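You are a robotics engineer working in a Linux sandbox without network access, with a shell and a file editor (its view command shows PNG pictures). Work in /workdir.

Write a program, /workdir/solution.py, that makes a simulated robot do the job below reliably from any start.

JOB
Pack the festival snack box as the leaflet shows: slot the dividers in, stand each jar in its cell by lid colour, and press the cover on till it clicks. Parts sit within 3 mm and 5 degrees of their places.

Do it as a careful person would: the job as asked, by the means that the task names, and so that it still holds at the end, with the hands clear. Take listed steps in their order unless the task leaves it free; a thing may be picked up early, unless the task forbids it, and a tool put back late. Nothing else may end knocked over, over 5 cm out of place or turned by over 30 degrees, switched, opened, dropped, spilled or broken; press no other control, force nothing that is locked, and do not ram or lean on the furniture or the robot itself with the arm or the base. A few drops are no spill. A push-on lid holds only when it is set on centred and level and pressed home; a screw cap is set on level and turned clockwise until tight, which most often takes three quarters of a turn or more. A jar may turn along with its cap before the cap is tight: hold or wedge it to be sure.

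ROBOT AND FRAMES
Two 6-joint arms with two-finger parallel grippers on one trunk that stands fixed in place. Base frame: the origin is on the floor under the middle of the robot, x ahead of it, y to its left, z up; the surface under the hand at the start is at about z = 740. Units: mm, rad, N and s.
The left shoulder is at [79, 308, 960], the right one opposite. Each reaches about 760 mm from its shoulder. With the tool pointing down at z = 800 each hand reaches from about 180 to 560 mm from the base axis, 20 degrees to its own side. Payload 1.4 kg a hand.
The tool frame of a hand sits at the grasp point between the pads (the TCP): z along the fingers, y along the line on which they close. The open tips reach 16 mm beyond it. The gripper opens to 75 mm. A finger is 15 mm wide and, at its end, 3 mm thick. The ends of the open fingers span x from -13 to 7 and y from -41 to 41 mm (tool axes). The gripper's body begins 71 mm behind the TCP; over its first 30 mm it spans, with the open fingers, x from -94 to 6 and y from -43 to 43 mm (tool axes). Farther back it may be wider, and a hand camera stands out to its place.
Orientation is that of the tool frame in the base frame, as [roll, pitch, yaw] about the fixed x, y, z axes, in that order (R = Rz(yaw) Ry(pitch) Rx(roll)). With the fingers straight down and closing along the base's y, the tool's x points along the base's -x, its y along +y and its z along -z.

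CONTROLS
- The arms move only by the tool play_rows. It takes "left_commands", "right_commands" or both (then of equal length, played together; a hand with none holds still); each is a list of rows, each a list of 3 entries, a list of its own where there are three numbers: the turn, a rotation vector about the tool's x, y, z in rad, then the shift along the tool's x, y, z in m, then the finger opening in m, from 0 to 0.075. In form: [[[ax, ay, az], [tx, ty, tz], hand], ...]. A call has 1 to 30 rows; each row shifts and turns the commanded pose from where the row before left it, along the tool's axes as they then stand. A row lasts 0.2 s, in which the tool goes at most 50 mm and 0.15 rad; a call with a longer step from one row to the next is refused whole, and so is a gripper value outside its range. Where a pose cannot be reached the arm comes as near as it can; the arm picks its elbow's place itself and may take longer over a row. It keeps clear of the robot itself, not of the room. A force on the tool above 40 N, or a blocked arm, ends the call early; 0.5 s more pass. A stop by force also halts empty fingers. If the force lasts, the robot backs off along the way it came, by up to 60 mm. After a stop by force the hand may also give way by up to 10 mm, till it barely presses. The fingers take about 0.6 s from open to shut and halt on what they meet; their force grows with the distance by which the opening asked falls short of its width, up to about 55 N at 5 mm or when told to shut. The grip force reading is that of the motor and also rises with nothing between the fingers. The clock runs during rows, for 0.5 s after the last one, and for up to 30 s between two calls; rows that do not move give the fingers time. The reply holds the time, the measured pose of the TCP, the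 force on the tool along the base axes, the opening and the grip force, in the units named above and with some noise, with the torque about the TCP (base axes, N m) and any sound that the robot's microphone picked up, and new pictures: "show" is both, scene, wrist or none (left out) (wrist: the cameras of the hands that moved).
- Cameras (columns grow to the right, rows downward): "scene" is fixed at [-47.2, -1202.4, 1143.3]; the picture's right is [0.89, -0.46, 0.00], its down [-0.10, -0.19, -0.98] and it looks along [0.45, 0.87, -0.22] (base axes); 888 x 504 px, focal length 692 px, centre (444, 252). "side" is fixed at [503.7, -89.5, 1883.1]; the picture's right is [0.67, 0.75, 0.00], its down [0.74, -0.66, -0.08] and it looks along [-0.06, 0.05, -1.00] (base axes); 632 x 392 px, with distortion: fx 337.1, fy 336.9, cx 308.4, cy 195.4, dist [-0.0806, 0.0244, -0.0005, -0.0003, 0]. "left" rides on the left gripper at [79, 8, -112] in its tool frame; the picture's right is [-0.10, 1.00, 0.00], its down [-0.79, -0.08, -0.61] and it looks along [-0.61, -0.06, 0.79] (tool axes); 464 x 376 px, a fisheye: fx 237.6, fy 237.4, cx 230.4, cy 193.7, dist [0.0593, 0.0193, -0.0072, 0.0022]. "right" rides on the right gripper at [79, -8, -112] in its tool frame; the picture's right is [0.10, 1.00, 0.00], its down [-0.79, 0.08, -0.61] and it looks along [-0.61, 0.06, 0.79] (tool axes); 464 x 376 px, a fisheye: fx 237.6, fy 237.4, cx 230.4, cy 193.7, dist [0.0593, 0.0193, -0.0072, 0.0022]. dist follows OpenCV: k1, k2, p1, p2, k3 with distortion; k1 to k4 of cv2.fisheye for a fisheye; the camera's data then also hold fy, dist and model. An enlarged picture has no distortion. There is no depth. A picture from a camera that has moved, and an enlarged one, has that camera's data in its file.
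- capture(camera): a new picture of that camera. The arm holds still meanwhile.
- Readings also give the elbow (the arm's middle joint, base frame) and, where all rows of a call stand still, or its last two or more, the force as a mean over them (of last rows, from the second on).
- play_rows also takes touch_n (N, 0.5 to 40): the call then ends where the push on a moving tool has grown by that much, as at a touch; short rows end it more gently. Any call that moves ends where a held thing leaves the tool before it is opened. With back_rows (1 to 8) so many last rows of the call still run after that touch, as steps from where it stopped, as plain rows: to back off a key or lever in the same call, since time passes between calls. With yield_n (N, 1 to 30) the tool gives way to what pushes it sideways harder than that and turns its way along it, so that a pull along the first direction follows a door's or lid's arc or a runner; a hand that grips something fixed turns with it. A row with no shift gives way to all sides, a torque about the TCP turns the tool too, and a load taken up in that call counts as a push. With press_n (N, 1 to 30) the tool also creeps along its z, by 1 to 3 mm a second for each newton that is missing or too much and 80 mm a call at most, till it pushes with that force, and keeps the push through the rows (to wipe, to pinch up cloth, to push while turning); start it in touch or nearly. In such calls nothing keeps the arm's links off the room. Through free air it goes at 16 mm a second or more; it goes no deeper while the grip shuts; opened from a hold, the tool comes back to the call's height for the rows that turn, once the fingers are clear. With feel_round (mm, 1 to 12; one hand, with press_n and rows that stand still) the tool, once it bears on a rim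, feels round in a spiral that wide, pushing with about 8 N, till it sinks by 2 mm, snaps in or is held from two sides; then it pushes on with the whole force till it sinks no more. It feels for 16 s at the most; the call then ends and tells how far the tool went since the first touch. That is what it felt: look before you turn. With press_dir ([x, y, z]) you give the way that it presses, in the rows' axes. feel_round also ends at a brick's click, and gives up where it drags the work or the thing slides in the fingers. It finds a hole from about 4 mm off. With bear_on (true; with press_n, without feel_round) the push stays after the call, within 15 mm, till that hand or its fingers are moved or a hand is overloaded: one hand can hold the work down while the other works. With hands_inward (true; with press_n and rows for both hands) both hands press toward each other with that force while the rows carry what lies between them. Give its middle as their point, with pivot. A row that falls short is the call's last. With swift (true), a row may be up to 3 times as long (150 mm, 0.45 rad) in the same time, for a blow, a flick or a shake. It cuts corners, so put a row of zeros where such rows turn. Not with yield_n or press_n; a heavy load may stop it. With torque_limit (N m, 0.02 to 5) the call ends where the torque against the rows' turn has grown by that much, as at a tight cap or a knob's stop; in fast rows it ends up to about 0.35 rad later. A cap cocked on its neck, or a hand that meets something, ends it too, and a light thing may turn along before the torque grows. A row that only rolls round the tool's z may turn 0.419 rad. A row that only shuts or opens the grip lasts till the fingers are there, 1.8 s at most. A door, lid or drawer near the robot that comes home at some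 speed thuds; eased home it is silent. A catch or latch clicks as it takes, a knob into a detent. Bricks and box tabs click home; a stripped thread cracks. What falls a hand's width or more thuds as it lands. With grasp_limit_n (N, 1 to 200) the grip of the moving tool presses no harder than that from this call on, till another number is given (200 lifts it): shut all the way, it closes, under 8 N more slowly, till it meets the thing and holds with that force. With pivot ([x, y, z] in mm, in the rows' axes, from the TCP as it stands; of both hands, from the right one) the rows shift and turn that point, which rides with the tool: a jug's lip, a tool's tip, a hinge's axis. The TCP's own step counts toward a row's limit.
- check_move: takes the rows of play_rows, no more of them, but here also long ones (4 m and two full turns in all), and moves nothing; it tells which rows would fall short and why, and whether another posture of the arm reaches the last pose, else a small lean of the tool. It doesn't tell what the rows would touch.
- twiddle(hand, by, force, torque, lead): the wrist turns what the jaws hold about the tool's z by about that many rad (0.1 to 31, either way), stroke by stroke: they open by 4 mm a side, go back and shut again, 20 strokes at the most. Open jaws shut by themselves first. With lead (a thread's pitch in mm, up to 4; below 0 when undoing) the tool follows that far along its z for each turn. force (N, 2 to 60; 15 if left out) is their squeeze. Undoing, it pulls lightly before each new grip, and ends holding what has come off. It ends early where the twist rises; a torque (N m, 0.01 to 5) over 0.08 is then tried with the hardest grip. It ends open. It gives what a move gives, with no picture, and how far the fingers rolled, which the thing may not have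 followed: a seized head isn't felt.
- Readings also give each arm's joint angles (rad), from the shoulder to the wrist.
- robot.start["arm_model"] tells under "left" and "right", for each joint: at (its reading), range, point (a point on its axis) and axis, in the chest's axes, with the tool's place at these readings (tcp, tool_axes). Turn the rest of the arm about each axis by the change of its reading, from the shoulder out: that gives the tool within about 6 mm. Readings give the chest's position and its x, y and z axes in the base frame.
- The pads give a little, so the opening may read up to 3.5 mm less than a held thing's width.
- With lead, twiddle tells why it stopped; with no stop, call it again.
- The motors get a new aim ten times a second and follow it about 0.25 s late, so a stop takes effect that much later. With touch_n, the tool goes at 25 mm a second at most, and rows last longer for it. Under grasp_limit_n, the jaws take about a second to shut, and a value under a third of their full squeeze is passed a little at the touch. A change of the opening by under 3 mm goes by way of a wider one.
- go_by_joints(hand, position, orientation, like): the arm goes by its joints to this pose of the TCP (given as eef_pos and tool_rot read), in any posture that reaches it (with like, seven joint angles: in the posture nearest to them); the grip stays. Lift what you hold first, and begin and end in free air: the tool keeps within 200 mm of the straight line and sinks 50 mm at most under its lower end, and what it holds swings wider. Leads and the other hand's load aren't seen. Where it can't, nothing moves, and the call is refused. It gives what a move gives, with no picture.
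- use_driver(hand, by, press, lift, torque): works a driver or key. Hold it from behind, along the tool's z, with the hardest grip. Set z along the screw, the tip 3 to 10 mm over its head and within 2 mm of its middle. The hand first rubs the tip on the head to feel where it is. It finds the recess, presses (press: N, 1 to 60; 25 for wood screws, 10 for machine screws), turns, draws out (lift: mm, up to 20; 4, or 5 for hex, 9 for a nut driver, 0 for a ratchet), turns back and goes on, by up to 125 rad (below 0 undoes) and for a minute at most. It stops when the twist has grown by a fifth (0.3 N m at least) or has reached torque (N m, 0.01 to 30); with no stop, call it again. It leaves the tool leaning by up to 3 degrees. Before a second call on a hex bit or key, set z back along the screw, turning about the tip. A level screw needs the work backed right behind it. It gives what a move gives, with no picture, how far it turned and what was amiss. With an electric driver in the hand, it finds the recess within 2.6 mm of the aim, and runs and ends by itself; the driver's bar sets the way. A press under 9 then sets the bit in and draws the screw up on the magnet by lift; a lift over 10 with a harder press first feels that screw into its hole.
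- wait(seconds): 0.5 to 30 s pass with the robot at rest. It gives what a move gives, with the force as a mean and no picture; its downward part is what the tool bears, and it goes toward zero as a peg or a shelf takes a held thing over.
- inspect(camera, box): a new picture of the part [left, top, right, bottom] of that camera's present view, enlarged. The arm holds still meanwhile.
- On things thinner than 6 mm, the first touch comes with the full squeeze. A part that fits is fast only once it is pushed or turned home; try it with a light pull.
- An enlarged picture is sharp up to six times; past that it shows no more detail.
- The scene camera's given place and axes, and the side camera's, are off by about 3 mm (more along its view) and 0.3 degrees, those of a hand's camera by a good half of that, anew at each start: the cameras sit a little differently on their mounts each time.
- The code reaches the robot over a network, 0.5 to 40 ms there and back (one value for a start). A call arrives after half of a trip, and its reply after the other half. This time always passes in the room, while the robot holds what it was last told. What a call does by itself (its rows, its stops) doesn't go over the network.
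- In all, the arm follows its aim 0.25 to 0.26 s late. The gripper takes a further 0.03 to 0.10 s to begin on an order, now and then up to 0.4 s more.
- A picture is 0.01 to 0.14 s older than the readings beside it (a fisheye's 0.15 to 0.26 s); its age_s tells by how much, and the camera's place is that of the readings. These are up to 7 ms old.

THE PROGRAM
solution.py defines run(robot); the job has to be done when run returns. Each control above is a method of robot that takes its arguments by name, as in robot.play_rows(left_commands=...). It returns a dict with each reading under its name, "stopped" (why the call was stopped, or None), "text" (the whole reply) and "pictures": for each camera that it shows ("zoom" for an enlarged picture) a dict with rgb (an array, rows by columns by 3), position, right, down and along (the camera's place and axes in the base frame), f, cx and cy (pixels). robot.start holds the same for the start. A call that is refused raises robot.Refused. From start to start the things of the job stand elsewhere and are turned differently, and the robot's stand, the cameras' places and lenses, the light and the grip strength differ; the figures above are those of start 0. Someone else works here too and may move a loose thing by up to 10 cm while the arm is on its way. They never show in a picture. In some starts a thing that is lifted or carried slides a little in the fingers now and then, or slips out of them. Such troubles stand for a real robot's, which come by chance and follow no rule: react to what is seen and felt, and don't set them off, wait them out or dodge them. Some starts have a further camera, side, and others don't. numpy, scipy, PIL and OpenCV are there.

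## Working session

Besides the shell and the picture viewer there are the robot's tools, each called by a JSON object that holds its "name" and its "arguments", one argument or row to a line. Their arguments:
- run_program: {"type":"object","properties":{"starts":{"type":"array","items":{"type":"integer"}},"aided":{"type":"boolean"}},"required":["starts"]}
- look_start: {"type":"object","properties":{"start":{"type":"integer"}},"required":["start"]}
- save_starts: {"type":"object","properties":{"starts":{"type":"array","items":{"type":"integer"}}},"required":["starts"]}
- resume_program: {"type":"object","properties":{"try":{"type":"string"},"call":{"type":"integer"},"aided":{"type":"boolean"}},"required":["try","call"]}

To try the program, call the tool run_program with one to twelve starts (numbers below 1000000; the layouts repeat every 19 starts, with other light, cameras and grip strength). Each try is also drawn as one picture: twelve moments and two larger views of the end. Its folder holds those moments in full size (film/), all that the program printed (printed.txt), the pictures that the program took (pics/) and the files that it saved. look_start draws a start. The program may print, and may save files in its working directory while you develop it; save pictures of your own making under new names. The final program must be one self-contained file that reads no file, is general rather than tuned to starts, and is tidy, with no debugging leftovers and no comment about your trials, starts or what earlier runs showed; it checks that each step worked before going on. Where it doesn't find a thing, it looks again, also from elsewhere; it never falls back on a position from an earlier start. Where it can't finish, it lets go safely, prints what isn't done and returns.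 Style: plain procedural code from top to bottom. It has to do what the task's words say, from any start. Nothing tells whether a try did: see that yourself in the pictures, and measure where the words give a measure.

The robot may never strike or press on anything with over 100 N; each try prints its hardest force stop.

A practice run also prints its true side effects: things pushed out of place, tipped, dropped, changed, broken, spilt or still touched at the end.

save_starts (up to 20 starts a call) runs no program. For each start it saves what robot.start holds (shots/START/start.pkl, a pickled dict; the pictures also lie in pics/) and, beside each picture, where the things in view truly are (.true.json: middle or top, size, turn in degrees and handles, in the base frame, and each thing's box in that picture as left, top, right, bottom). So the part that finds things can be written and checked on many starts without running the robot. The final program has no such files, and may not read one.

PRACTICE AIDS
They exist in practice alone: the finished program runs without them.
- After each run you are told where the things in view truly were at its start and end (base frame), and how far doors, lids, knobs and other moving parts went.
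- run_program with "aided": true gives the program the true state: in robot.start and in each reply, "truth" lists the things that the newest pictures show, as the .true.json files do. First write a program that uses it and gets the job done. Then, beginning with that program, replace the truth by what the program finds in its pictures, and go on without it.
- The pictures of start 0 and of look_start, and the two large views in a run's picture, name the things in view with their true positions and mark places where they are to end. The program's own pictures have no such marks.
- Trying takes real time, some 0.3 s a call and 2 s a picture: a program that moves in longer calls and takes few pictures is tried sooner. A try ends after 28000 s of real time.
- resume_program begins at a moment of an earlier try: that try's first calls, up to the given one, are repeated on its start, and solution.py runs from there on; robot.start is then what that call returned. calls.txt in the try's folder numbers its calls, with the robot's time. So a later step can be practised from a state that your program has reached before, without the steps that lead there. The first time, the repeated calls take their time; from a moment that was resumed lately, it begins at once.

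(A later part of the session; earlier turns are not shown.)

{"name": "run_program", "arguments": {
  "starts": [107,108,109,110,111,112,113,114,115,117,119,121],
  "aided": true
}}

```text
start 107: the program ran to its end; ended at 2871 s after 950 calls; force stops 1, the hardest at 40 N; side effects: gift jar00 on the floor; picture: runs/033_start107/film.png
truly, at the start (base frame, mm): long divider middle [342.0, 50.0, 766.0], turned -90.0 degrees; long divider middle [380.0, 50.0, 766.0], turned -90.0 degrees; short divider middle [332.0, 330.0, 766.0], turned -90.0 degrees; short divider middle [367.0, 330.0, 766.0], turned -90.0 degrees; short divider middle [402.0, 330.0, 766.0], turned -90.0 degrees; boondi jar middle [462.0, -275.0, 778.0], turned -90.0 degrees; laddu jar middle [631.0, -121.0, 778.0], turned -120.0 degrees; murukku jar middle [382.0, -191.0, 778.0], turned 62.0 degrees; chegodi jar middle [624.0, -291.0, 778.0], turned 38.0 degrees; murukku jar middle [462.0, -125.0, 778.0], turned -90.0 degrees; chegodi jar middle [327.0, -353.0, 778.0], turned 101.0 degrees; chegodi jar middle [594.0, -192.0, 778.0], turned 22.0 degrees; murukku jar middle [473.0, -339.0, 778.0], turned 82.0 degrees; chegodi jar middle [372.0, -125.0, 778.0], turned -90.0 degrees; murukku jar middle [598.0, -370.0, 778.0], turned 159.0 degrees; laddu jar middle [404.0, -300.0, 778.0], turned -96.0 degrees
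truly, at the end (base frame, mm): long divider middle [546.0, 51.0, 770.0], turned -90.0 degrees; long divider middle [488.0, 51.0, 770.0], turned -90.0 degrees; short divider middle [517.0, -7.0, 770.0], turned 180.0 degrees; short divider middle [517.0, 51.0, 770.0], turned 180.0 degrees; short divider middle [517.0, 109.0, 770.0], turned 180.0 degrees; boondi jar middle [-264.0, -1001.0, 22.0], turned 45.0 degrees; laddu jar middle [575.0, 79.0, 782.0], turned -106.0 degrees; murukku jar middle [519.0, 138.0, 782.0], turned 62.0 degrees; chegodi jar middle [575.0, -37.0, 782.0], turned 83.0 degrees; murukku jar middle [459.0, 81.0, 782.0], turned -91.0 degrees; chegodi jar middle [459.0, 137.0, 782.0], turned 108.0 degrees; chegodi jar middle [518.0, 22.0, 782.0], turned 52.0 degrees; murukku jar middle [517.0, -36.0, 782.0], turned 142.0 degrees; chegodi jar middle [517.0, 81.0, 782.0], turned -4.0 degrees; murukku jar middle [575.0, 22.0, 782.0], turned -172.0 degrees; laddu jar middle [459.0, 22.0, 782.0], turned -67.0 degrees
Not done: blue jar in cell 12; cover.

start 108: the program ran to its end; ended at 2806 s after 1127 calls; force stops 0; side effects: none; picture: runs/033_start108/film.png
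truly, at the start (base frame, mm): long divider middle [292.0, 50.0, 766.0], turned -90.0 degrees; long divider middle [330.0, 50.0, 766.0], turned -90.0 degrees; short divider middle [282.0, 330.0, 766.0], turned -90.0 degrees; short divider middle [317.0, 330.0, 766.0], turned -90.0 degrees; short divider middle [352.0, 330.0, 766.0], turned -90.0 degrees; boondi jar middle [412.0, -275.0, 778.0], turned -90.0 degrees; laddu jar middle [570.0, -134.0, 778.0], turned -28.0 degrees; murukku jar middle [322.0, -200.0, 778.0], turned -90.0 degrees; chegodi jar middle [557.0, -294.0, 778.0], turned 21.0 degrees; murukku jar middle [451.0, -118.0, 778.0], turned -177.0 degrees; chegodi jar middle [271.0, -382.0, 778.0], turned -16.0 degrees; chegodi jar middle [570.0, -214.0, 778.0], turned 70.0 degrees; murukku jar middle [421.0, -353.0, 778.0], turned 80.0 degrees; chegodi jar middle [322.0, -125.0, 778.0], turned -90.0 degrees; murukku jar middle [485.0, -347.0, 778.0], turned -10.0 degrees; laddu jar middle [342.0, -302.0, 778.0], turned 53.0 degrees
truly, at the end (base frame, mm): long divider middle [439.0, 50.0, 770.0], turned -90.0 degrees; long divider middle [497.0, 50.0, 770.0], turned 90.0 degrees; short divider middle [468.0, 108.0, 770.0], turned -180.0 degrees; short divider middle [468.0, -8.0, 770.0], turned -180.0 degrees; short divider middle [468.0, 50.0, 770.0], turned -180.0 degrees; boondi jar middle [410.0, -37.0, 782.0], turned -44.0 degrees; laddu jar middle [525.0, 79.0, 782.0], turned -12.0 degrees; murukku jar middle [468.0, 138.0, 782.0], turned -88.0 degrees; chegodi jar middle [468.0, 79.0, 782.0], turned 67.0 degrees; murukku jar middle [525.0, 21.0, 782.0], turned -161.0 degrees; chegodi jar middle [467.0, 21.0, 782.0], turned 62.0 degrees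; chegodi jar middle [409.0, 136.0, 782.0], turned 115.0 degrees; murukku jar middle [411.0, 79.0, 782.0], turned 141.0 degrees; chegodi jar middle [528.0, -37.0, 782.0], turned -74.0 degrees; murukku jar middle [469.0, -37.0, 782.0], turned 111.0 degrees; laddu jar middle [411.0, 21.0, 782.0], turned 23.0 degrees
The box is packed and its cover has clicked.

start 109: the program ran to its end; ended at 1713 s after 609 calls; force stops 0; side effects: none; picture: runs/033_start109/film.png
truly, at the start (base frame, mm): long divider middle [292.0, 50.0, 766.0], turned -90.0 degrees; long divider middle [330.0, 50.0, 766.0], turned -90.0 degrees; short divider middle [282.0, 330.0, 766.0], turned -90.0 degrees; short divider middle [317.0, 330.0, 766.0], turned -90.0 degrees; short divider middle [352.0, 330.0, 766.0], turned -90.0 degrees; boondi jar middle [430.0, -260.0, 778.0], turned -101.0 degrees; laddu jar middle [542.0, -136.0, 778.0], turned -15.0 degrees; murukku jar middle [322.0, -200.0, 778.0], turned -90.0 degrees; chegodi jar middle [502.0, -275.0, 778.0], turned -90.0 degrees; murukku jar middle [412.0, -125.0, 778.0], turned -90.0 degrees; chegodi jar middle [333.0, -385.0, 778.0], turned 143.0 degrees; chegodi jar middle [593.0, -241.0, 778.0], turned -143.0 degrees; murukku jar middle [432.0, -371.0, 778.0], turned 135.0 degrees; chegodi jar middle [322.0, -125.0, 778.0], turned -90.0 degrees; murukku jar middle [579.0, -323.0, 778.0], turned -14.0 degrees; laddu jar middle [288.0, -300.0, 778.0], turned 124.0 degrees
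truly, at the end (base frame, mm): long divider middle [438.0, 50.0, 770.0], turned -90.0 degrees; long divider middle [496.0, 50.0, 770.0], turned -90.0 degrees; short divider middle [467.0, 108.0, 770.0], turned 180.0 degrees; short divider middle [467.0, -8.0, 770.0], turned 180.0 degrees; short divider middle [467.0, 50.0, 770.0], turned 180.0 degrees; boondi jar middle [409.0, -36.0, 782.0], turned -131.0 degrees; laddu jar middle [524.0, 80.0, 782.0], turned 15.0 degrees; murukku jar middle [468.0, -36.0, 782.0], turned 15.0 degrees; chegodi jar middle [409.0, 138.0, 782.0], turned -56.0 degrees; murukku jar middle [467.0, 137.0, 782.0], turned -106.0 degrees; chegodi jar middle [467.0, 21.0, 782.0], turned -157.0 degrees; chegodi jar middle [467.0, 79.0, 782.0], turned -113.0 degrees; murukku jar middle [409.0, 80.0, 782.0], turned 165.0 degrees; chegodi jar middle [525.0, -37.0, 782.0], turned -76.0 degrees; murukku jar middle [526.0, 21.0, 782.0], turned 15.0 degrees; laddu jar middle [409.0, 20.0, 782.0], turned 93.0 degrees
The box is packed and its cover has clicked.

start 110: the program ran to its end; ended at 1588 s after 534 calls; force stops 1, the hardest at 40 N; side effects: none; picture: runs/033_start110/film.png
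truly, at the start (base frame, mm): long divider middle [392.0, 50.0, 766.0], turned -90.0 degrees; long divider middle [430.0, 50.0, 766.0], turned -90.0 degrees; short divider middle [382.0, 330.0, 766.0], turned -90.0 degrees; short divider middle [417.0, 330.0, 766.0], turned -90.0 degrees; short divider middle [452.0, 330.0, 766.0], turned -90.0 degrees; boondi jar middle [539.0, -284.0, 778.0], turned 111.0 degrees; laddu jar middle [602.0, -125.0, 778.0], turned -90.0 degrees; murukku jar middle [422.0, -200.0, 778.0], turned -90.0 degrees; chegodi jar middle [672.0, -256.0, 778.0], turned 149.0 degrees; murukku jar middle [512.0, -125.0, 778.0], turned -90.0 degrees; chegodi jar middle [390.0, -341.0, 778.0], turned -122.0 degrees; chegodi jar middle [685.0, -157.0, 778.0], turned -4.0 degrees; murukku jar middle [512.0, -350.0, 778.0], turned -90.0 degrees; chegodi jar middle [422.0, -125.0, 778.0], turned -90.0 degrees; murukku jar middle [643.0, -352.0, 778.0], turned 27.0 degrees; laddu jar middle [405.0, -270.0, 778.0], turned 103.0 degrees
truly, at the end (base frame, mm): long divider middle [596.0, 50.0, 770.0], turned -90.0 degrees; long divider middle [538.0, 50.0, 770.0], turned -90.0 degrees; short divider middle [567.0, 50.0, 770.0], turned 180.0 degrees; short divider middle [500.0, 242.0, 790.0], turned -25.0 degrees; short divider middle [567.0, -9.0, 770.0], turned 180.0 degrees; boondi jar middle [539.0, -284.0, 778.0], turned 111.0 degrees; laddu jar middle [602.0, -125.0, 778.0], turned -90.0 degrees; murukku jar middle [422.0, -200.0, 778.0], turned -90.0 degrees; chegodi jar middle [672.0, -256.0, 778.0], turned 149.0 degrees; murukku jar middle [512.0, -125.0, 778.0], turned -90.0 degrees; chegodi jar middle [390.0, -341.0, 778.0], turned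 -122.0 degrees; chegodi jar middle [685.0, -157.0, 778.0], turned -4.0 degrees; murukku jar middle [512.0, -350.0, 778.0], turned -90.0 degrees; chegodi jar middle [422.0, -125.0, 778.0], turned -90.0 degrees; murukku jar middle [643.0, -352.0, 778.0], turned 27.0 degrees; laddu jar middle [405.0, -270.0, 778.0], turned 103.0 degrees
Not done: left short divider; blue jar in cell 1; yellow jar in cell 2; green jar in cell 3; red jar in cell 4; green jar in cell 5; red jar in cell 6; red jar in cell 7; green jar in cell 8; red jar in cell 9; green jar in cell 10; yellow jar in cell 11; blue jar in cell 12; cover.

start 111: the program ran to its end; ended at 1446 s after 531 calls; force stops 0; side effects: none; picture: runs/033_start111/film.png
truly, at the start (base frame, mm): long divider middle [392.0, 100.0, 766.0], turned -90.0 degrees; long divider middle [430.0, 100.0, 766.0], turned -90.0 degrees; short divider middle [382.0, 380.0, 766.0], turned -90.0 degrees; short divider middle [417.0, 380.0, 766.0], turned -90.0 degrees; short divider middle [452.0, 380.0, 766.0], turned -90.0 degrees; boondi jar middle [512.0, -225.0, 778.0], turned -90.0 degrees; laddu jar middle [657.0, -65.0, 778.0], turned 85.0 degrees; murukku jar middle [422.0, -150.0, 778.0], turned -90.0 degrees; chegodi jar middle [682.0, -209.0, 778.0], turned 55.0 degrees; murukku jar middle [512.0, -75.0, 778.0], turned -90.0 degrees; chegodi jar middle [392.0, -330.0, 778.0], turned 166.0 degrees; chegodi jar middle [602.0, -150.0, 778.0], turned -90.0 degrees; murukku jar middle [505.0, -288.0, 778.0], turned -105.0 degrees; chegodi jar middle [422.0, -75.0, 778.0], turned -90.0 degrees; murukku jar middle [640.0, -297.0, 778.0], turned 74.0 degrees; laddu jar middle [437.0, -247.0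, 778.0], turned -13.0 degrees
truly, at the end (base frame, mm): long divider middle [538.0, 100.0, 770.0], turned -90.0 degrees; long divider middle [597.0, 100.0, 770.0], turned -90.0 degrees; short divider middle [567.0, 158.0, 770.0], turned 0.0 degrees; short divider middle [567.0, 100.0, 770.0], turned 180.0 degrees; short divider middle [567.0, 42.0, 770.0], turned 180.0 degrees; boondi jar middle [509.0, 12.0, 782.0], turned -75.0 degrees; laddu jar middle [510.0, 71.0, 782.0], turned 99.0 degrees; murukku jar middle [567.0, 187.0, 782.0], turned -75.0 degrees; chegodi jar middle [624.0, 12.0, 782.0], turned 114.0 degrees; murukku jar middle [626.0, 71.0, 782.0], turned -90.0 degrees; chegodi jar middle [510.0, 186.0, 782.0], turned 150.0 degrees; chegodi jar middle [567.0, 70.0, 782.0], turned -60.0 degrees; murukku jar middle [509.0, 130.0, 782.0], turned -32.0 degrees; chegodi jar middle [568.0, 130.0, 782.0], turned -90.0 degrees; murukku jar middle [568.0, 12.0, 782.0], turned 119.0 degrees; laddu jar middle [626.0, 130.0, 782.0], turned 77.0 degrees
The box is packed and its cover has clicked.

start 112: the program ran to its end; ended at 1759 s after 599 calls; force stops 0; side effects: none; picture: runs/033_start112/film.png
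truly, at the start (base frame, mm): long divider middle [342.0, 50.0, 766.0], turned -90.0 degrees; long divider middle [380.0, 50.0, 766.0], turned -90.0 degrees; short divider middle [332.0, 330.0, 766.0], turned -90.0 degrees; short divider middle [367.0, 330.0, 766.0], turned -90.0 degrees; short divider middle [402.0, 330.0, 766.0], turned -90.0 degrees; boondi jar middle [426.0, -261.0, 778.0], turned -89.0 degrees; laddu jar middle [526.0, -123.0, 778.0], turned -118.0 degrees; murukku jar middle [383.0, -201.0, 778.0], turned 95.0 degrees; chegodi jar middle [580.0, -280.0, 778.0], turned -18.0 degrees; murukku jar middle [461.0, -139.0, 778.0], turned 175.0 degrees; chegodi jar middle [372.0, -350.0, 778.0], turned -90.0 degrees; chegodi jar middle [630.0, -175.0, 778.0], turned 49.0 degrees; murukku jar middle [492.0, -338.0, 778.0], turned -73.0 degrees; chegodi jar middle [372.0, -125.0, 778.0], turned -90.0 degrees; murukku jar middle [615.0, -349.0, 778.0], turned -105.0 degrees; laddu jar middle [338.0, -273.0, 778.0], turned -131.0 degrees
truly, at the end (base frame, mm): long divider middle [547.0, 51.0, 770.0], turned -90.0 degrees; long divider middle [489.0, 51.0, 770.0], turned 90.0 degrees; short divider middle [518.0, 51.0, 770.0], turned -180.0 degrees; short divider middle [518.0, -7.0, 770.0], turned -180.0 degrees; short divider middle [518.0, 109.0, 770.0], turned 0.0 degrees; boondi jar middle [459.0, -36.0, 782.0], turned 32.0 degrees; laddu jar middle [576.0, 80.0, 782.0], turned -70.0 degrees; murukku jar middle [519.0, 138.0, 782.0], turned 111.0 degrees; chegodi jar middle [519.0, 22.0, 782.0], turned 28.0 degrees; murukku jar middle [576.0, 21.0, 782.0], turned 175.0 degrees; chegodi jar middle [461.0, 140.0, 782.0], turned 16.0 degrees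; chegodi jar middle [577.0, -36.0, 782.0], turned 80.0 degrees; murukku jar middle [520.0, -35.0, 782.0], turned -12.0 degrees; chegodi jar middle [518.0, 81.0, 782.0], turned -25.0 degrees; murukku jar middle [460.0, 81.0, 782.0], turned -74.0 degrees; laddu jar middle [460.0, 22.0, 782.0], turned -100.0 degrees
The box is packed and its cover has clicked.

start 113: the program ran to its end; ended at 1532 s after 569 calls; force stops 0; side effects: none; picture: runs/033_start113/film.png
truly, at the start (base frame, mm): long divider middle [342.0, 150.0, 766.0], turned -90.0 degrees; long divider middle [380.0, 150.0, 766.0], turned -90.0 degrees; short divider middle [332.0, 430.0, 766.0], turned -90.0 degrees; short divider middle [367.0, 430.0, 766.0], turned -90.0 degrees; short divider middle [402.0, 430.0, 766.0], turned -90.0 degrees; boondi jar middle [454.0, -168.0, 778.0], turned -14.0 degrees; laddu jar middle [546.0, -66.0, 778.0], turned -172.0 degrees; murukku jar middle [372.0, -100.0, 778.0], turned -90.0 degrees; chegodi jar middle [582.0, -177.0, 778.0], turned 166.0 degrees; murukku jar middle [462.0, -25.0, 778.0], turned -90.0 degrees; chegodi jar middle [385.0, -239.0, 778.0], turned -6.0 degrees; chegodi jar middle [636.0, -89.0, 778.0], turned -139.0 degrees; murukku jar middle [462.0, -250.0, 778.0], turned -90.0 degrees; chegodi jar middle [372.0, -25.0, 778.0], turned -90.0 degrees; murukku jar middle [528.0, -286.0, 778.0], turned -31.0 degrees; laddu jar middle [371.0, -164.0, 778.0], turned 10.0 degrees
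truly, at the end (base frame, mm): long divider middle [488.0, 150.0, 770.0], turned -90.0 degrees; long divider middle [546.0, 150.0, 770.0], turned 90.0 degrees; short divider middle [517.0, 92.0, 770.0], turned 180.0 degrees; short divider middle [517.0, 150.0, 770.0], turned 180.0 degrees; short divider middle [517.0, 208.0, 770.0], turned -180.0 degrees; boondi jar middle [459.0, 62.0, 782.0], turned -1.0 degrees; laddu jar middle [459.0, 122.0, 782.0], turned -158.0 degrees; murukku jar middle [518.0, 237.0, 782.0], turned 43.0 degrees; chegodi jar middle [518.0, 121.0, 782.0], turned -135.0 degrees; murukku jar middle [575.0, 122.0, 782.0], turned -91.0 degrees; chegodi jar middle [517.0, 179.0, 782.0], turned -7.0 degrees; chegodi jar middle [575.0, 63.0, 782.0], turned -110.0 degrees; murukku jar middle [459.0, 178.0, 782.0], turned -2.0 degrees; chegodi jar middle [460.0, 238.0, 782.0], turned 65.0 degrees; murukku jar middle [517.0, 62.0, 782.0], turned -2.0 degrees; laddu jar middle [575.0, 179.0, 782.0], turned 23.0 degrees
The box is packed and its cover has clicked.

start 114: the program ran to its end; ended at 2164 s after 789 calls; force stops 0; side effects: none; picture: runs/033_start114/film.png
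truly, at the start (base frame, mm): long divider middle [392.0, 0.0, 766.0], turned -90.0 degrees; long divider middle [430.0, 0.0, 766.0], turned -90.0 degrees; short divider middle [382.0, 280.0, 766.0], turned -90.0 degrees; short divider middle [417.0, 280.0, 766.0], turned -90.0 degrees; short divider middle [452.0, 280.0, 766.0], turned -90.0 degrees; boondi jar middle [512.0, -325.0, 778.0], turned -90.0 degrees; laddu jar middle [680.0, -200.0, 778.0], turned 146.0 degrees; murukku jar middle [422.0, -250.0, 778.0], turned -90.0 degrees; chegodi jar middle [602.0, -325.0, 778.0], turned -90.0 degrees; murukku jar middle [512.0, -175.0, 778.0], turned -90.0 degrees; chegodi jar middle [447.0, -407.0, 778.0], turned 117.0 degrees; chegodi jar middle [670.0, -281.0, 778.0], turned -43.0 degrees; murukku jar middle [539.0, -391.0, 778.0], turned 131.0 degrees; chegodi jar middle [422.0, -175.0, 778.0], turned -90.0 degrees; murukku jar middle [697.0, -365.0, 778.0], turned 57.0 degrees; laddu jar middle [422.0, -325.0, 778.0], turned -90.0 degrees
truly, at the end (base frame, mm): long divider middle [597.0, 0.0, 770.0], turned -90.0 degrees; long divider middle [539.0, 0.0, 770.0], turned -90.0 degrees; short divider middle [568.0, 0.0, 770.0], turned 180.0 degrees; short divider middle [568.0, -58.0, 770.0], turned 180.0 degrees; short divider middle [568.0, 58.0, 770.0], turned 180.0 degrees; boondi jar middle [626.0, 86.0, 782.0], turned -120.0 degrees; laddu jar middle [626.0, 29.0, 782.0], turned 146.0 degrees; murukku jar middle [568.0, -86.0, 782.0], turned -45.0 degrees; chegodi jar middle [625.0, -87.0, 782.0], turned -45.0 degrees; murukku jar middle [569.0, 86.0, 782.0], turned -106.0 degrees; chegodi jar middle [568.0, -29.0, 782.0], turned -154.0 degrees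; chegodi jar middle [569.0, 30.0, 782.0], turned -13.0 degrees; murukku jar middle [625.0, -29.0, 782.0], turned 130.0 degrees; chegodi jar middle [510.0, 88.0, 782.0], turned -20.0 degrees; murukku jar middle [510.0, 28.0, 782.0], turned 59.0 degrees; laddu jar middle [510.0, -28.0, 782.0], turned -61.0 degrees
The box is packed and its cover has clicked.

start 115: the program ran to its end; ended at 1673 s after 393 calls; force stops 0; side effects: none; picture: runs/033_start115/film.png
truly, at the start (base frame, mm): long divider middle [392.0, 150.0, 766.0], turned -90.0 degrees; long divider middle [430.0, 150.0, 766.0], turned -90.0 degrees; short divider middle [382.0, 430.0, 766.0], turned -90.0 degrees; short divider middle [417.0, 430.0, 766.0], turned -90.0 degrees; short divider middle [452.0, 430.0, 766.0], turned -90.0 degrees; boondi jar middle [512.0, -175.0, 778.0], turned -90.0 degrees; laddu jar middle [602.0, -25.0, 778.0], turned -90.0 degrees; murukku jar middle [422.0, -100.0, 778.0], turned -90.0 degrees; chegodi jar middle [667.0, -116.0, 778.0], turned -1.0 degrees; murukku jar middle [483.0, -8.0, 778.0], turned -12.0 degrees; chegodi jar middle [410.0, -267.0, 778.0], turned 103.0 degrees; chegodi jar middle [664.0, -42.0, 778.0], turned 86.0 degrees; murukku jar middle [512.0, -250.0, 778.0], turned -90.0 degrees; chegodi jar middle [422.0, -25.0, 778.0], turned -90.0 degrees; murukku jar middle [612.0, -201.0, 778.0], turned 34.0 degrees; laddu jar middle [441.0, -174.0, 778.0], turned 163.0 degrees
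truly, at the end (base frame, mm): long divider middle [538.0, 151.0, 770.0], turned -90.0 degrees; long divider middle [596.0, 150.0, 770.0], turned -90.0 degrees; short divider middle [437.0, 402.0, 759.0], turned -90.0 degrees; short divider middle [567.0, 93.0, 770.0], turned 180.0 degrees; short divider middle [567.0, 151.0, 770.0], turned 180.0 degrees; boondi jar middle [512.0, -175.0, 778.0], turned -90.0 degrees; laddu jar middle [602.0, -25.0, 778.0], turned -90.0 degrees; murukku jar middle [422.0, -100.0, 778.0], turned -90.0 degrees; chegodi jar middle [667.0, -116.0, 778.0], turned -1.0 degrees; murukku jar middle [483.0, -8.0, 778.0], turned -12.0 degrees; chegodi jar middle [410.0, -267.0, 778.0], turned 103.0 degrees; chegodi jar middle [664.0, -42.0, 778.0], turned 86.0 degrees; murukku jar middle [512.0, -250.0, 778.0], turned -90.0 degrees; chegodi jar middle [422.0, -25.0, 778.0], turned -90.0 degrees; murukku jar middle [612.0, -201.0, 778.0], turned 34.0 degrees; laddu jar middle [441.0, -174.0, 778.0], turned 163.0 degrees
Not done: left short divider; blue jar in cell 1; yellow jar in cell 2; green jar in cell 3; red jar in cell 4; green jar in cell 5; red jar in cell 6; red jar in cell 7; green jar in cell 8; red jar in cell 9; green jar in cell 10; yellow jar in cell 11; blue jar in cell 12; cover.

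start 117: the program ran to its end; ended at 1880 s after 658 calls; force stops 0; side effects: none; picture: runs/033_start117/film.png
truly, at the start (base frame, mm): long divider middle [292.0, 0.0, 766.0], turned -90.0 degrees; long divider middle [330.0, 0.0, 766.0], turned -90.0 degrees; short divider middle [282.0, 280.0, 766.0], turned -90.0 degrees; short divider middle [317.0, 280.0, 766.0], turned -90.0 degrees; short divider middle [352.0, 280.0, 766.0], turned -90.0 degrees; boondi jar middle [412.0, -325.0, 778.0], turned -90.0 degrees; laddu jar middle [546.0, -171.0, 778.0], turned 176.0 degrees; murukku jar middle [347.0, -242.0, 778.0], turned 1.0 degrees; chegodi jar middle [482.0, -313.0, 778.0], turned -42.0 degrees; murukku jar middle [445.0, -192.0, 778.0], turned 92.0 degrees; chegodi jar middle [264.0, -390.0, 778.0], turned 137.0 degrees; chegodi jar middle [583.0, -267.0, 778.0], turned -72.0 degrees; murukku jar middle [423.0, -428.0, 778.0], turned -118.0 degrees; chegodi jar middle [322.0, -175.0, 778.0], turned -90.0 degrees; murukku jar middle [545.0, -430.0, 778.0], turned -134.0 degrees; laddu jar middle [294.0, -315.0, 778.0], turned 2.0 degrees
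truly, at the end (base frame, mm): long divider middle [496.0, 0.0, 770.0], turned -90.0 degrees; long divider middle [438.0, 0.0, 770.0], turned -90.0 degrees; short divider middle [467.0, 0.0, 770.0], turned 0.0 degrees; short divider middle [467.0, -58.0, 770.0], turned 0.0 degrees; short divider middle [467.0, 58.0, 770.0], turned 0.0 degrees; boondi jar middle [524.0, 86.0, 782.0], turned -91.0 degrees; laddu jar middle [525.0, 30.0, 782.0], turned -169.0 degrees; murukku jar middle [409.0, 28.0, 782.0], turned -125.0 degrees; chegodi jar middle [526.0, -87.0, 782.0], turned -104.0 degrees; murukku jar middle [525.0, -30.0, 782.0], turned 121.0 degrees; chegodi jar middle [409.0, 87.0, 782.0], turned 112.0 degrees; chegodi jar middle [468.0, 30.0, 782.0], turned -28.0 degrees; murukku jar middle [468.0, -87.0, 782.0], turned -59.0 degrees; chegodi jar middle [468.0, -29.0, 782.0], turned -76.0 degrees; murukku jar middle [467.0, 88.0, 782.0], turned -75.0 degrees; laddu jar middle [409.0, -28.0, 782.0], turned -29.0 degrees
The box is packed and its cover has clicked.

start 119: the program ran to its end; ended at 1512 s after 522 calls; force stops 0; side effects: none; picture: runs/033_start119/film.png
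truly, at the start (base frame, mm): long divider middle [392.0, 150.0, 766.0], turned -90.0 degrees; long divider middle [430.0, 150.0, 766.0], turned -90.0 degrees; short divider middle [382.0, 430.0, 766.0], turned -90.0 degrees; short divider middle [417.0, 430.0, 766.0], turned -90.0 degrees; short divider middle [452.0, 430.0, 766.0], turned -90.0 degrees; boondi jar middle [512.0, -175.0, 778.0], turned -90.0 degrees; laddu jar middle [688.0, -50.0, 778.0], turned -77.0 degrees; murukku jar middle [422.0, -100.0, 778.0], turned -90.0 degrees; chegodi jar middle [602.0, -175.0, 778.0], turned -90.0 degrees; murukku jar middle [531.0, -31.0, 778.0], turned 10.0 degrees; chegodi jar middle [409.0, -267.0, 778.0], turned -163.0 degrees; chegodi jar middle [693.0, -138.0, 778.0], turned -102.0 degrees; murukku jar middle [512.0, -250.0, 778.0], turned -90.0 degrees; chegodi jar middle [422.0, -25.0, 778.0], turned -90.0 degrees; murukku jar middle [624.0, -269.0, 778.0], turned -167.0 degrees; laddu jar middle [445.0, -163.0, 778.0], turned 176.0 degrees
truly, at the end (base frame, mm): long divider middle [538.0, 150.0, 770.0], turned -90.0 degrees; long divider middle [596.0, 150.0, 770.0], turned -90.0 degrees; short divider middle [566.0, 92.0, 770.0], turned 180.0 degrees; short divider middle [566.0, 150.0, 770.0], turned 180.0 degrees; short divider middle [567.0, 208.0, 770.0], turned -180.0 degrees; boondi jar middle [625.0, 237.0, 782.0], turned -72.0 degrees; laddu jar middle [688.0, -50.0, 778.0], turned -77.0 degrees; murukku jar middle [625.0, 121.0, 782.0], turned -88.0 degrees; chegodi jar middle [510.0, 237.0, 782.0], turned 3.0 degrees; murukku jar middle [567.0, 237.0, 782.0], turned -18.0 degrees; chegodi jar middle [567.0, 178.0, 782.0], turned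 -70.0 degrees; chegodi jar middle [567.0, 120.0, 782.0], turned -69.0 degrees; murukku jar middle [509.0, 178.0, 782.0], turned -103.0 degrees; chegodi jar middle [625.0, 63.0, 782.0], turned -118.0 degrees; murukku jar middle [567.0, 63.0, 782.0], turned -105.0 degrees; laddu jar middle [625.0, 179.0, 782.0], turned 179.0 degrees
Not done: yellow jar in cell 11; blue jar in cell 12; cover.

start 121: the program ran to its end; ended at 3761 s after 1188 calls; force stops 1, the hardest at 40 N; side effects: none; picture: runs/033_start121/film.png
truly, at the start (base frame, mm): long divider middle [342.0, 200.0, 766.0], turned -90.0 degrees; long divider middle [380.0, 200.0, 766.0], turned -90.0 degrees; short divider middle [332.0, 480.0, 766.0], turned -90.0 degrees; short divider middle [367.0, 480.0, 766.0], turned -90.0 degrees; short divider middle [402.0, 480.0, 766.0], turned -90.0 degrees; boondi jar middle [462.0, -125.0, 778.0], turned -90.0 degrees; laddu jar middle [552.0, 25.0, 778.0], turned -90.0 degrees; murukku jar middle [372.0, -50.0, 778.0], turned -90.0 degrees; chegodi jar middle [636.0, -132.0, 778.0], turned -28.0 degrees; murukku jar middle [466.0, 42.0, 778.0], turned 10.0 degrees; chegodi jar middle [356.0, -225.0, 778.0], turned 26.0 degrees; chegodi jar middle [578.0, -43.0, 778.0], turned 152.0 degrees; murukku jar middle [444.0, -223.0, 778.0], turned -124.0 degrees; chegodi jar middle [367.0, 12.0, 778.0], turned -9.0 degrees; murukku jar middle [561.0, -152.0, 778.0], turned -100.0 degrees; laddu jar middle [381.0, -136.0, 778.0], turned 88.0 degrees
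truly, at the end (base frame, mm): long divider middle [488.0, 200.0, 770.0], turned 90.0 degrees; long divider middle [547.0, 200.0, 770.0], turned -90.0 degrees; short divider middle [517.0, 142.0, 770.0], turned 180.0 degrees; short divider middle [518.0, 258.0, 770.0], turned 0.0 degrees; short divider middle [518.0, 200.0, 770.0], turned -180.0 degrees; boondi jar middle [460.0, 112.0, 782.0], turned -75.0 degrees; laddu jar middle [459.0, 171.0, 782.0], turned -30.0 degrees; murukku jar middle [516.0, 287.0, 782.0], turned -7.0 degrees; chegodi jar middle [686.0, -124.0, 774.0], turned -82.0 degrees; murukku jar middle [575.0, 171.0, 782.0], turned -5.0 degrees; chegodi jar middle [517.0, 171.0, 782.0], turned -73.0 degrees; chegodi jar middle [460.0, 286.0, 782.0], turned 169.0 degrees; murukku jar middle [459.0, 228.0, 782.0], turned -18.0 degrees; chegodi jar middle [574.0, 112.0, 782.0], turned -25.0 degrees; murukku jar middle [518.0, 113.0, 782.0], turned -100.0 degrees; laddu jar middle [574.0, 229.0, 782.0], turned 89.0 degrees
Not done: red jar in cell 6; cover.
```

```bash
cd /workdir && ls && wc -l src/* && cat build.sh my/sum.sh
```

```text
build.sh
my
pics
runs
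shots
solution.py
src
start0
  151 src/p1_geometry.py
  157 src/p2_shapes.py
  148 src/p3_vision.py
  184 src/p4_filter.py
  266 src/p5_motion.py
  279 src/p6_find.py
  169 src/p7_plan.py
  331 src/p8_steps.py
 1685 total
#!/bin/sh
# dev build by default; "final" strips the tracing
cd /workdir
if [ "$1" = final ]; then cat src/p*.py | grep -v '# DEV$' > solution.py; else cat src/p*.py my/dev.py $1 > solution.py; fi
python3 -c "compile(open('solution.py').read(),'s','exec')"
#!/bin/sh
for d in /workdir/runs/$1_start*; do echo "## $(basename $d) eased=$(grep -c eased $d/trace.txt) takes=$(grep -c '== TAKE' $d/trace.txt) stopovers=$(grep -c STOPOVER $d/trace.txt) $(grep -E 'HEARD|^[0-9]+ press|END' $d/trace.txt | cut -d' ' -f2,3,4 | sed 's/ d//' | tr '\n' ';')"
grep -E "TAKE ->|FAILED|STOP [^d]|FALLEN|CRASH|REFUSED|NOTE|DROP PLAN|SLIDE|DROPPING" $d/trace.txt | cut -c1-${2:-140}; grep "PUT" $d/trace.txt | sed -E 's/np.float64//; s/array//' | awk '{v=$7; gsub(/[(),]/,"",v); if ($3=="cover") print}' | cut -c1-100; done
```

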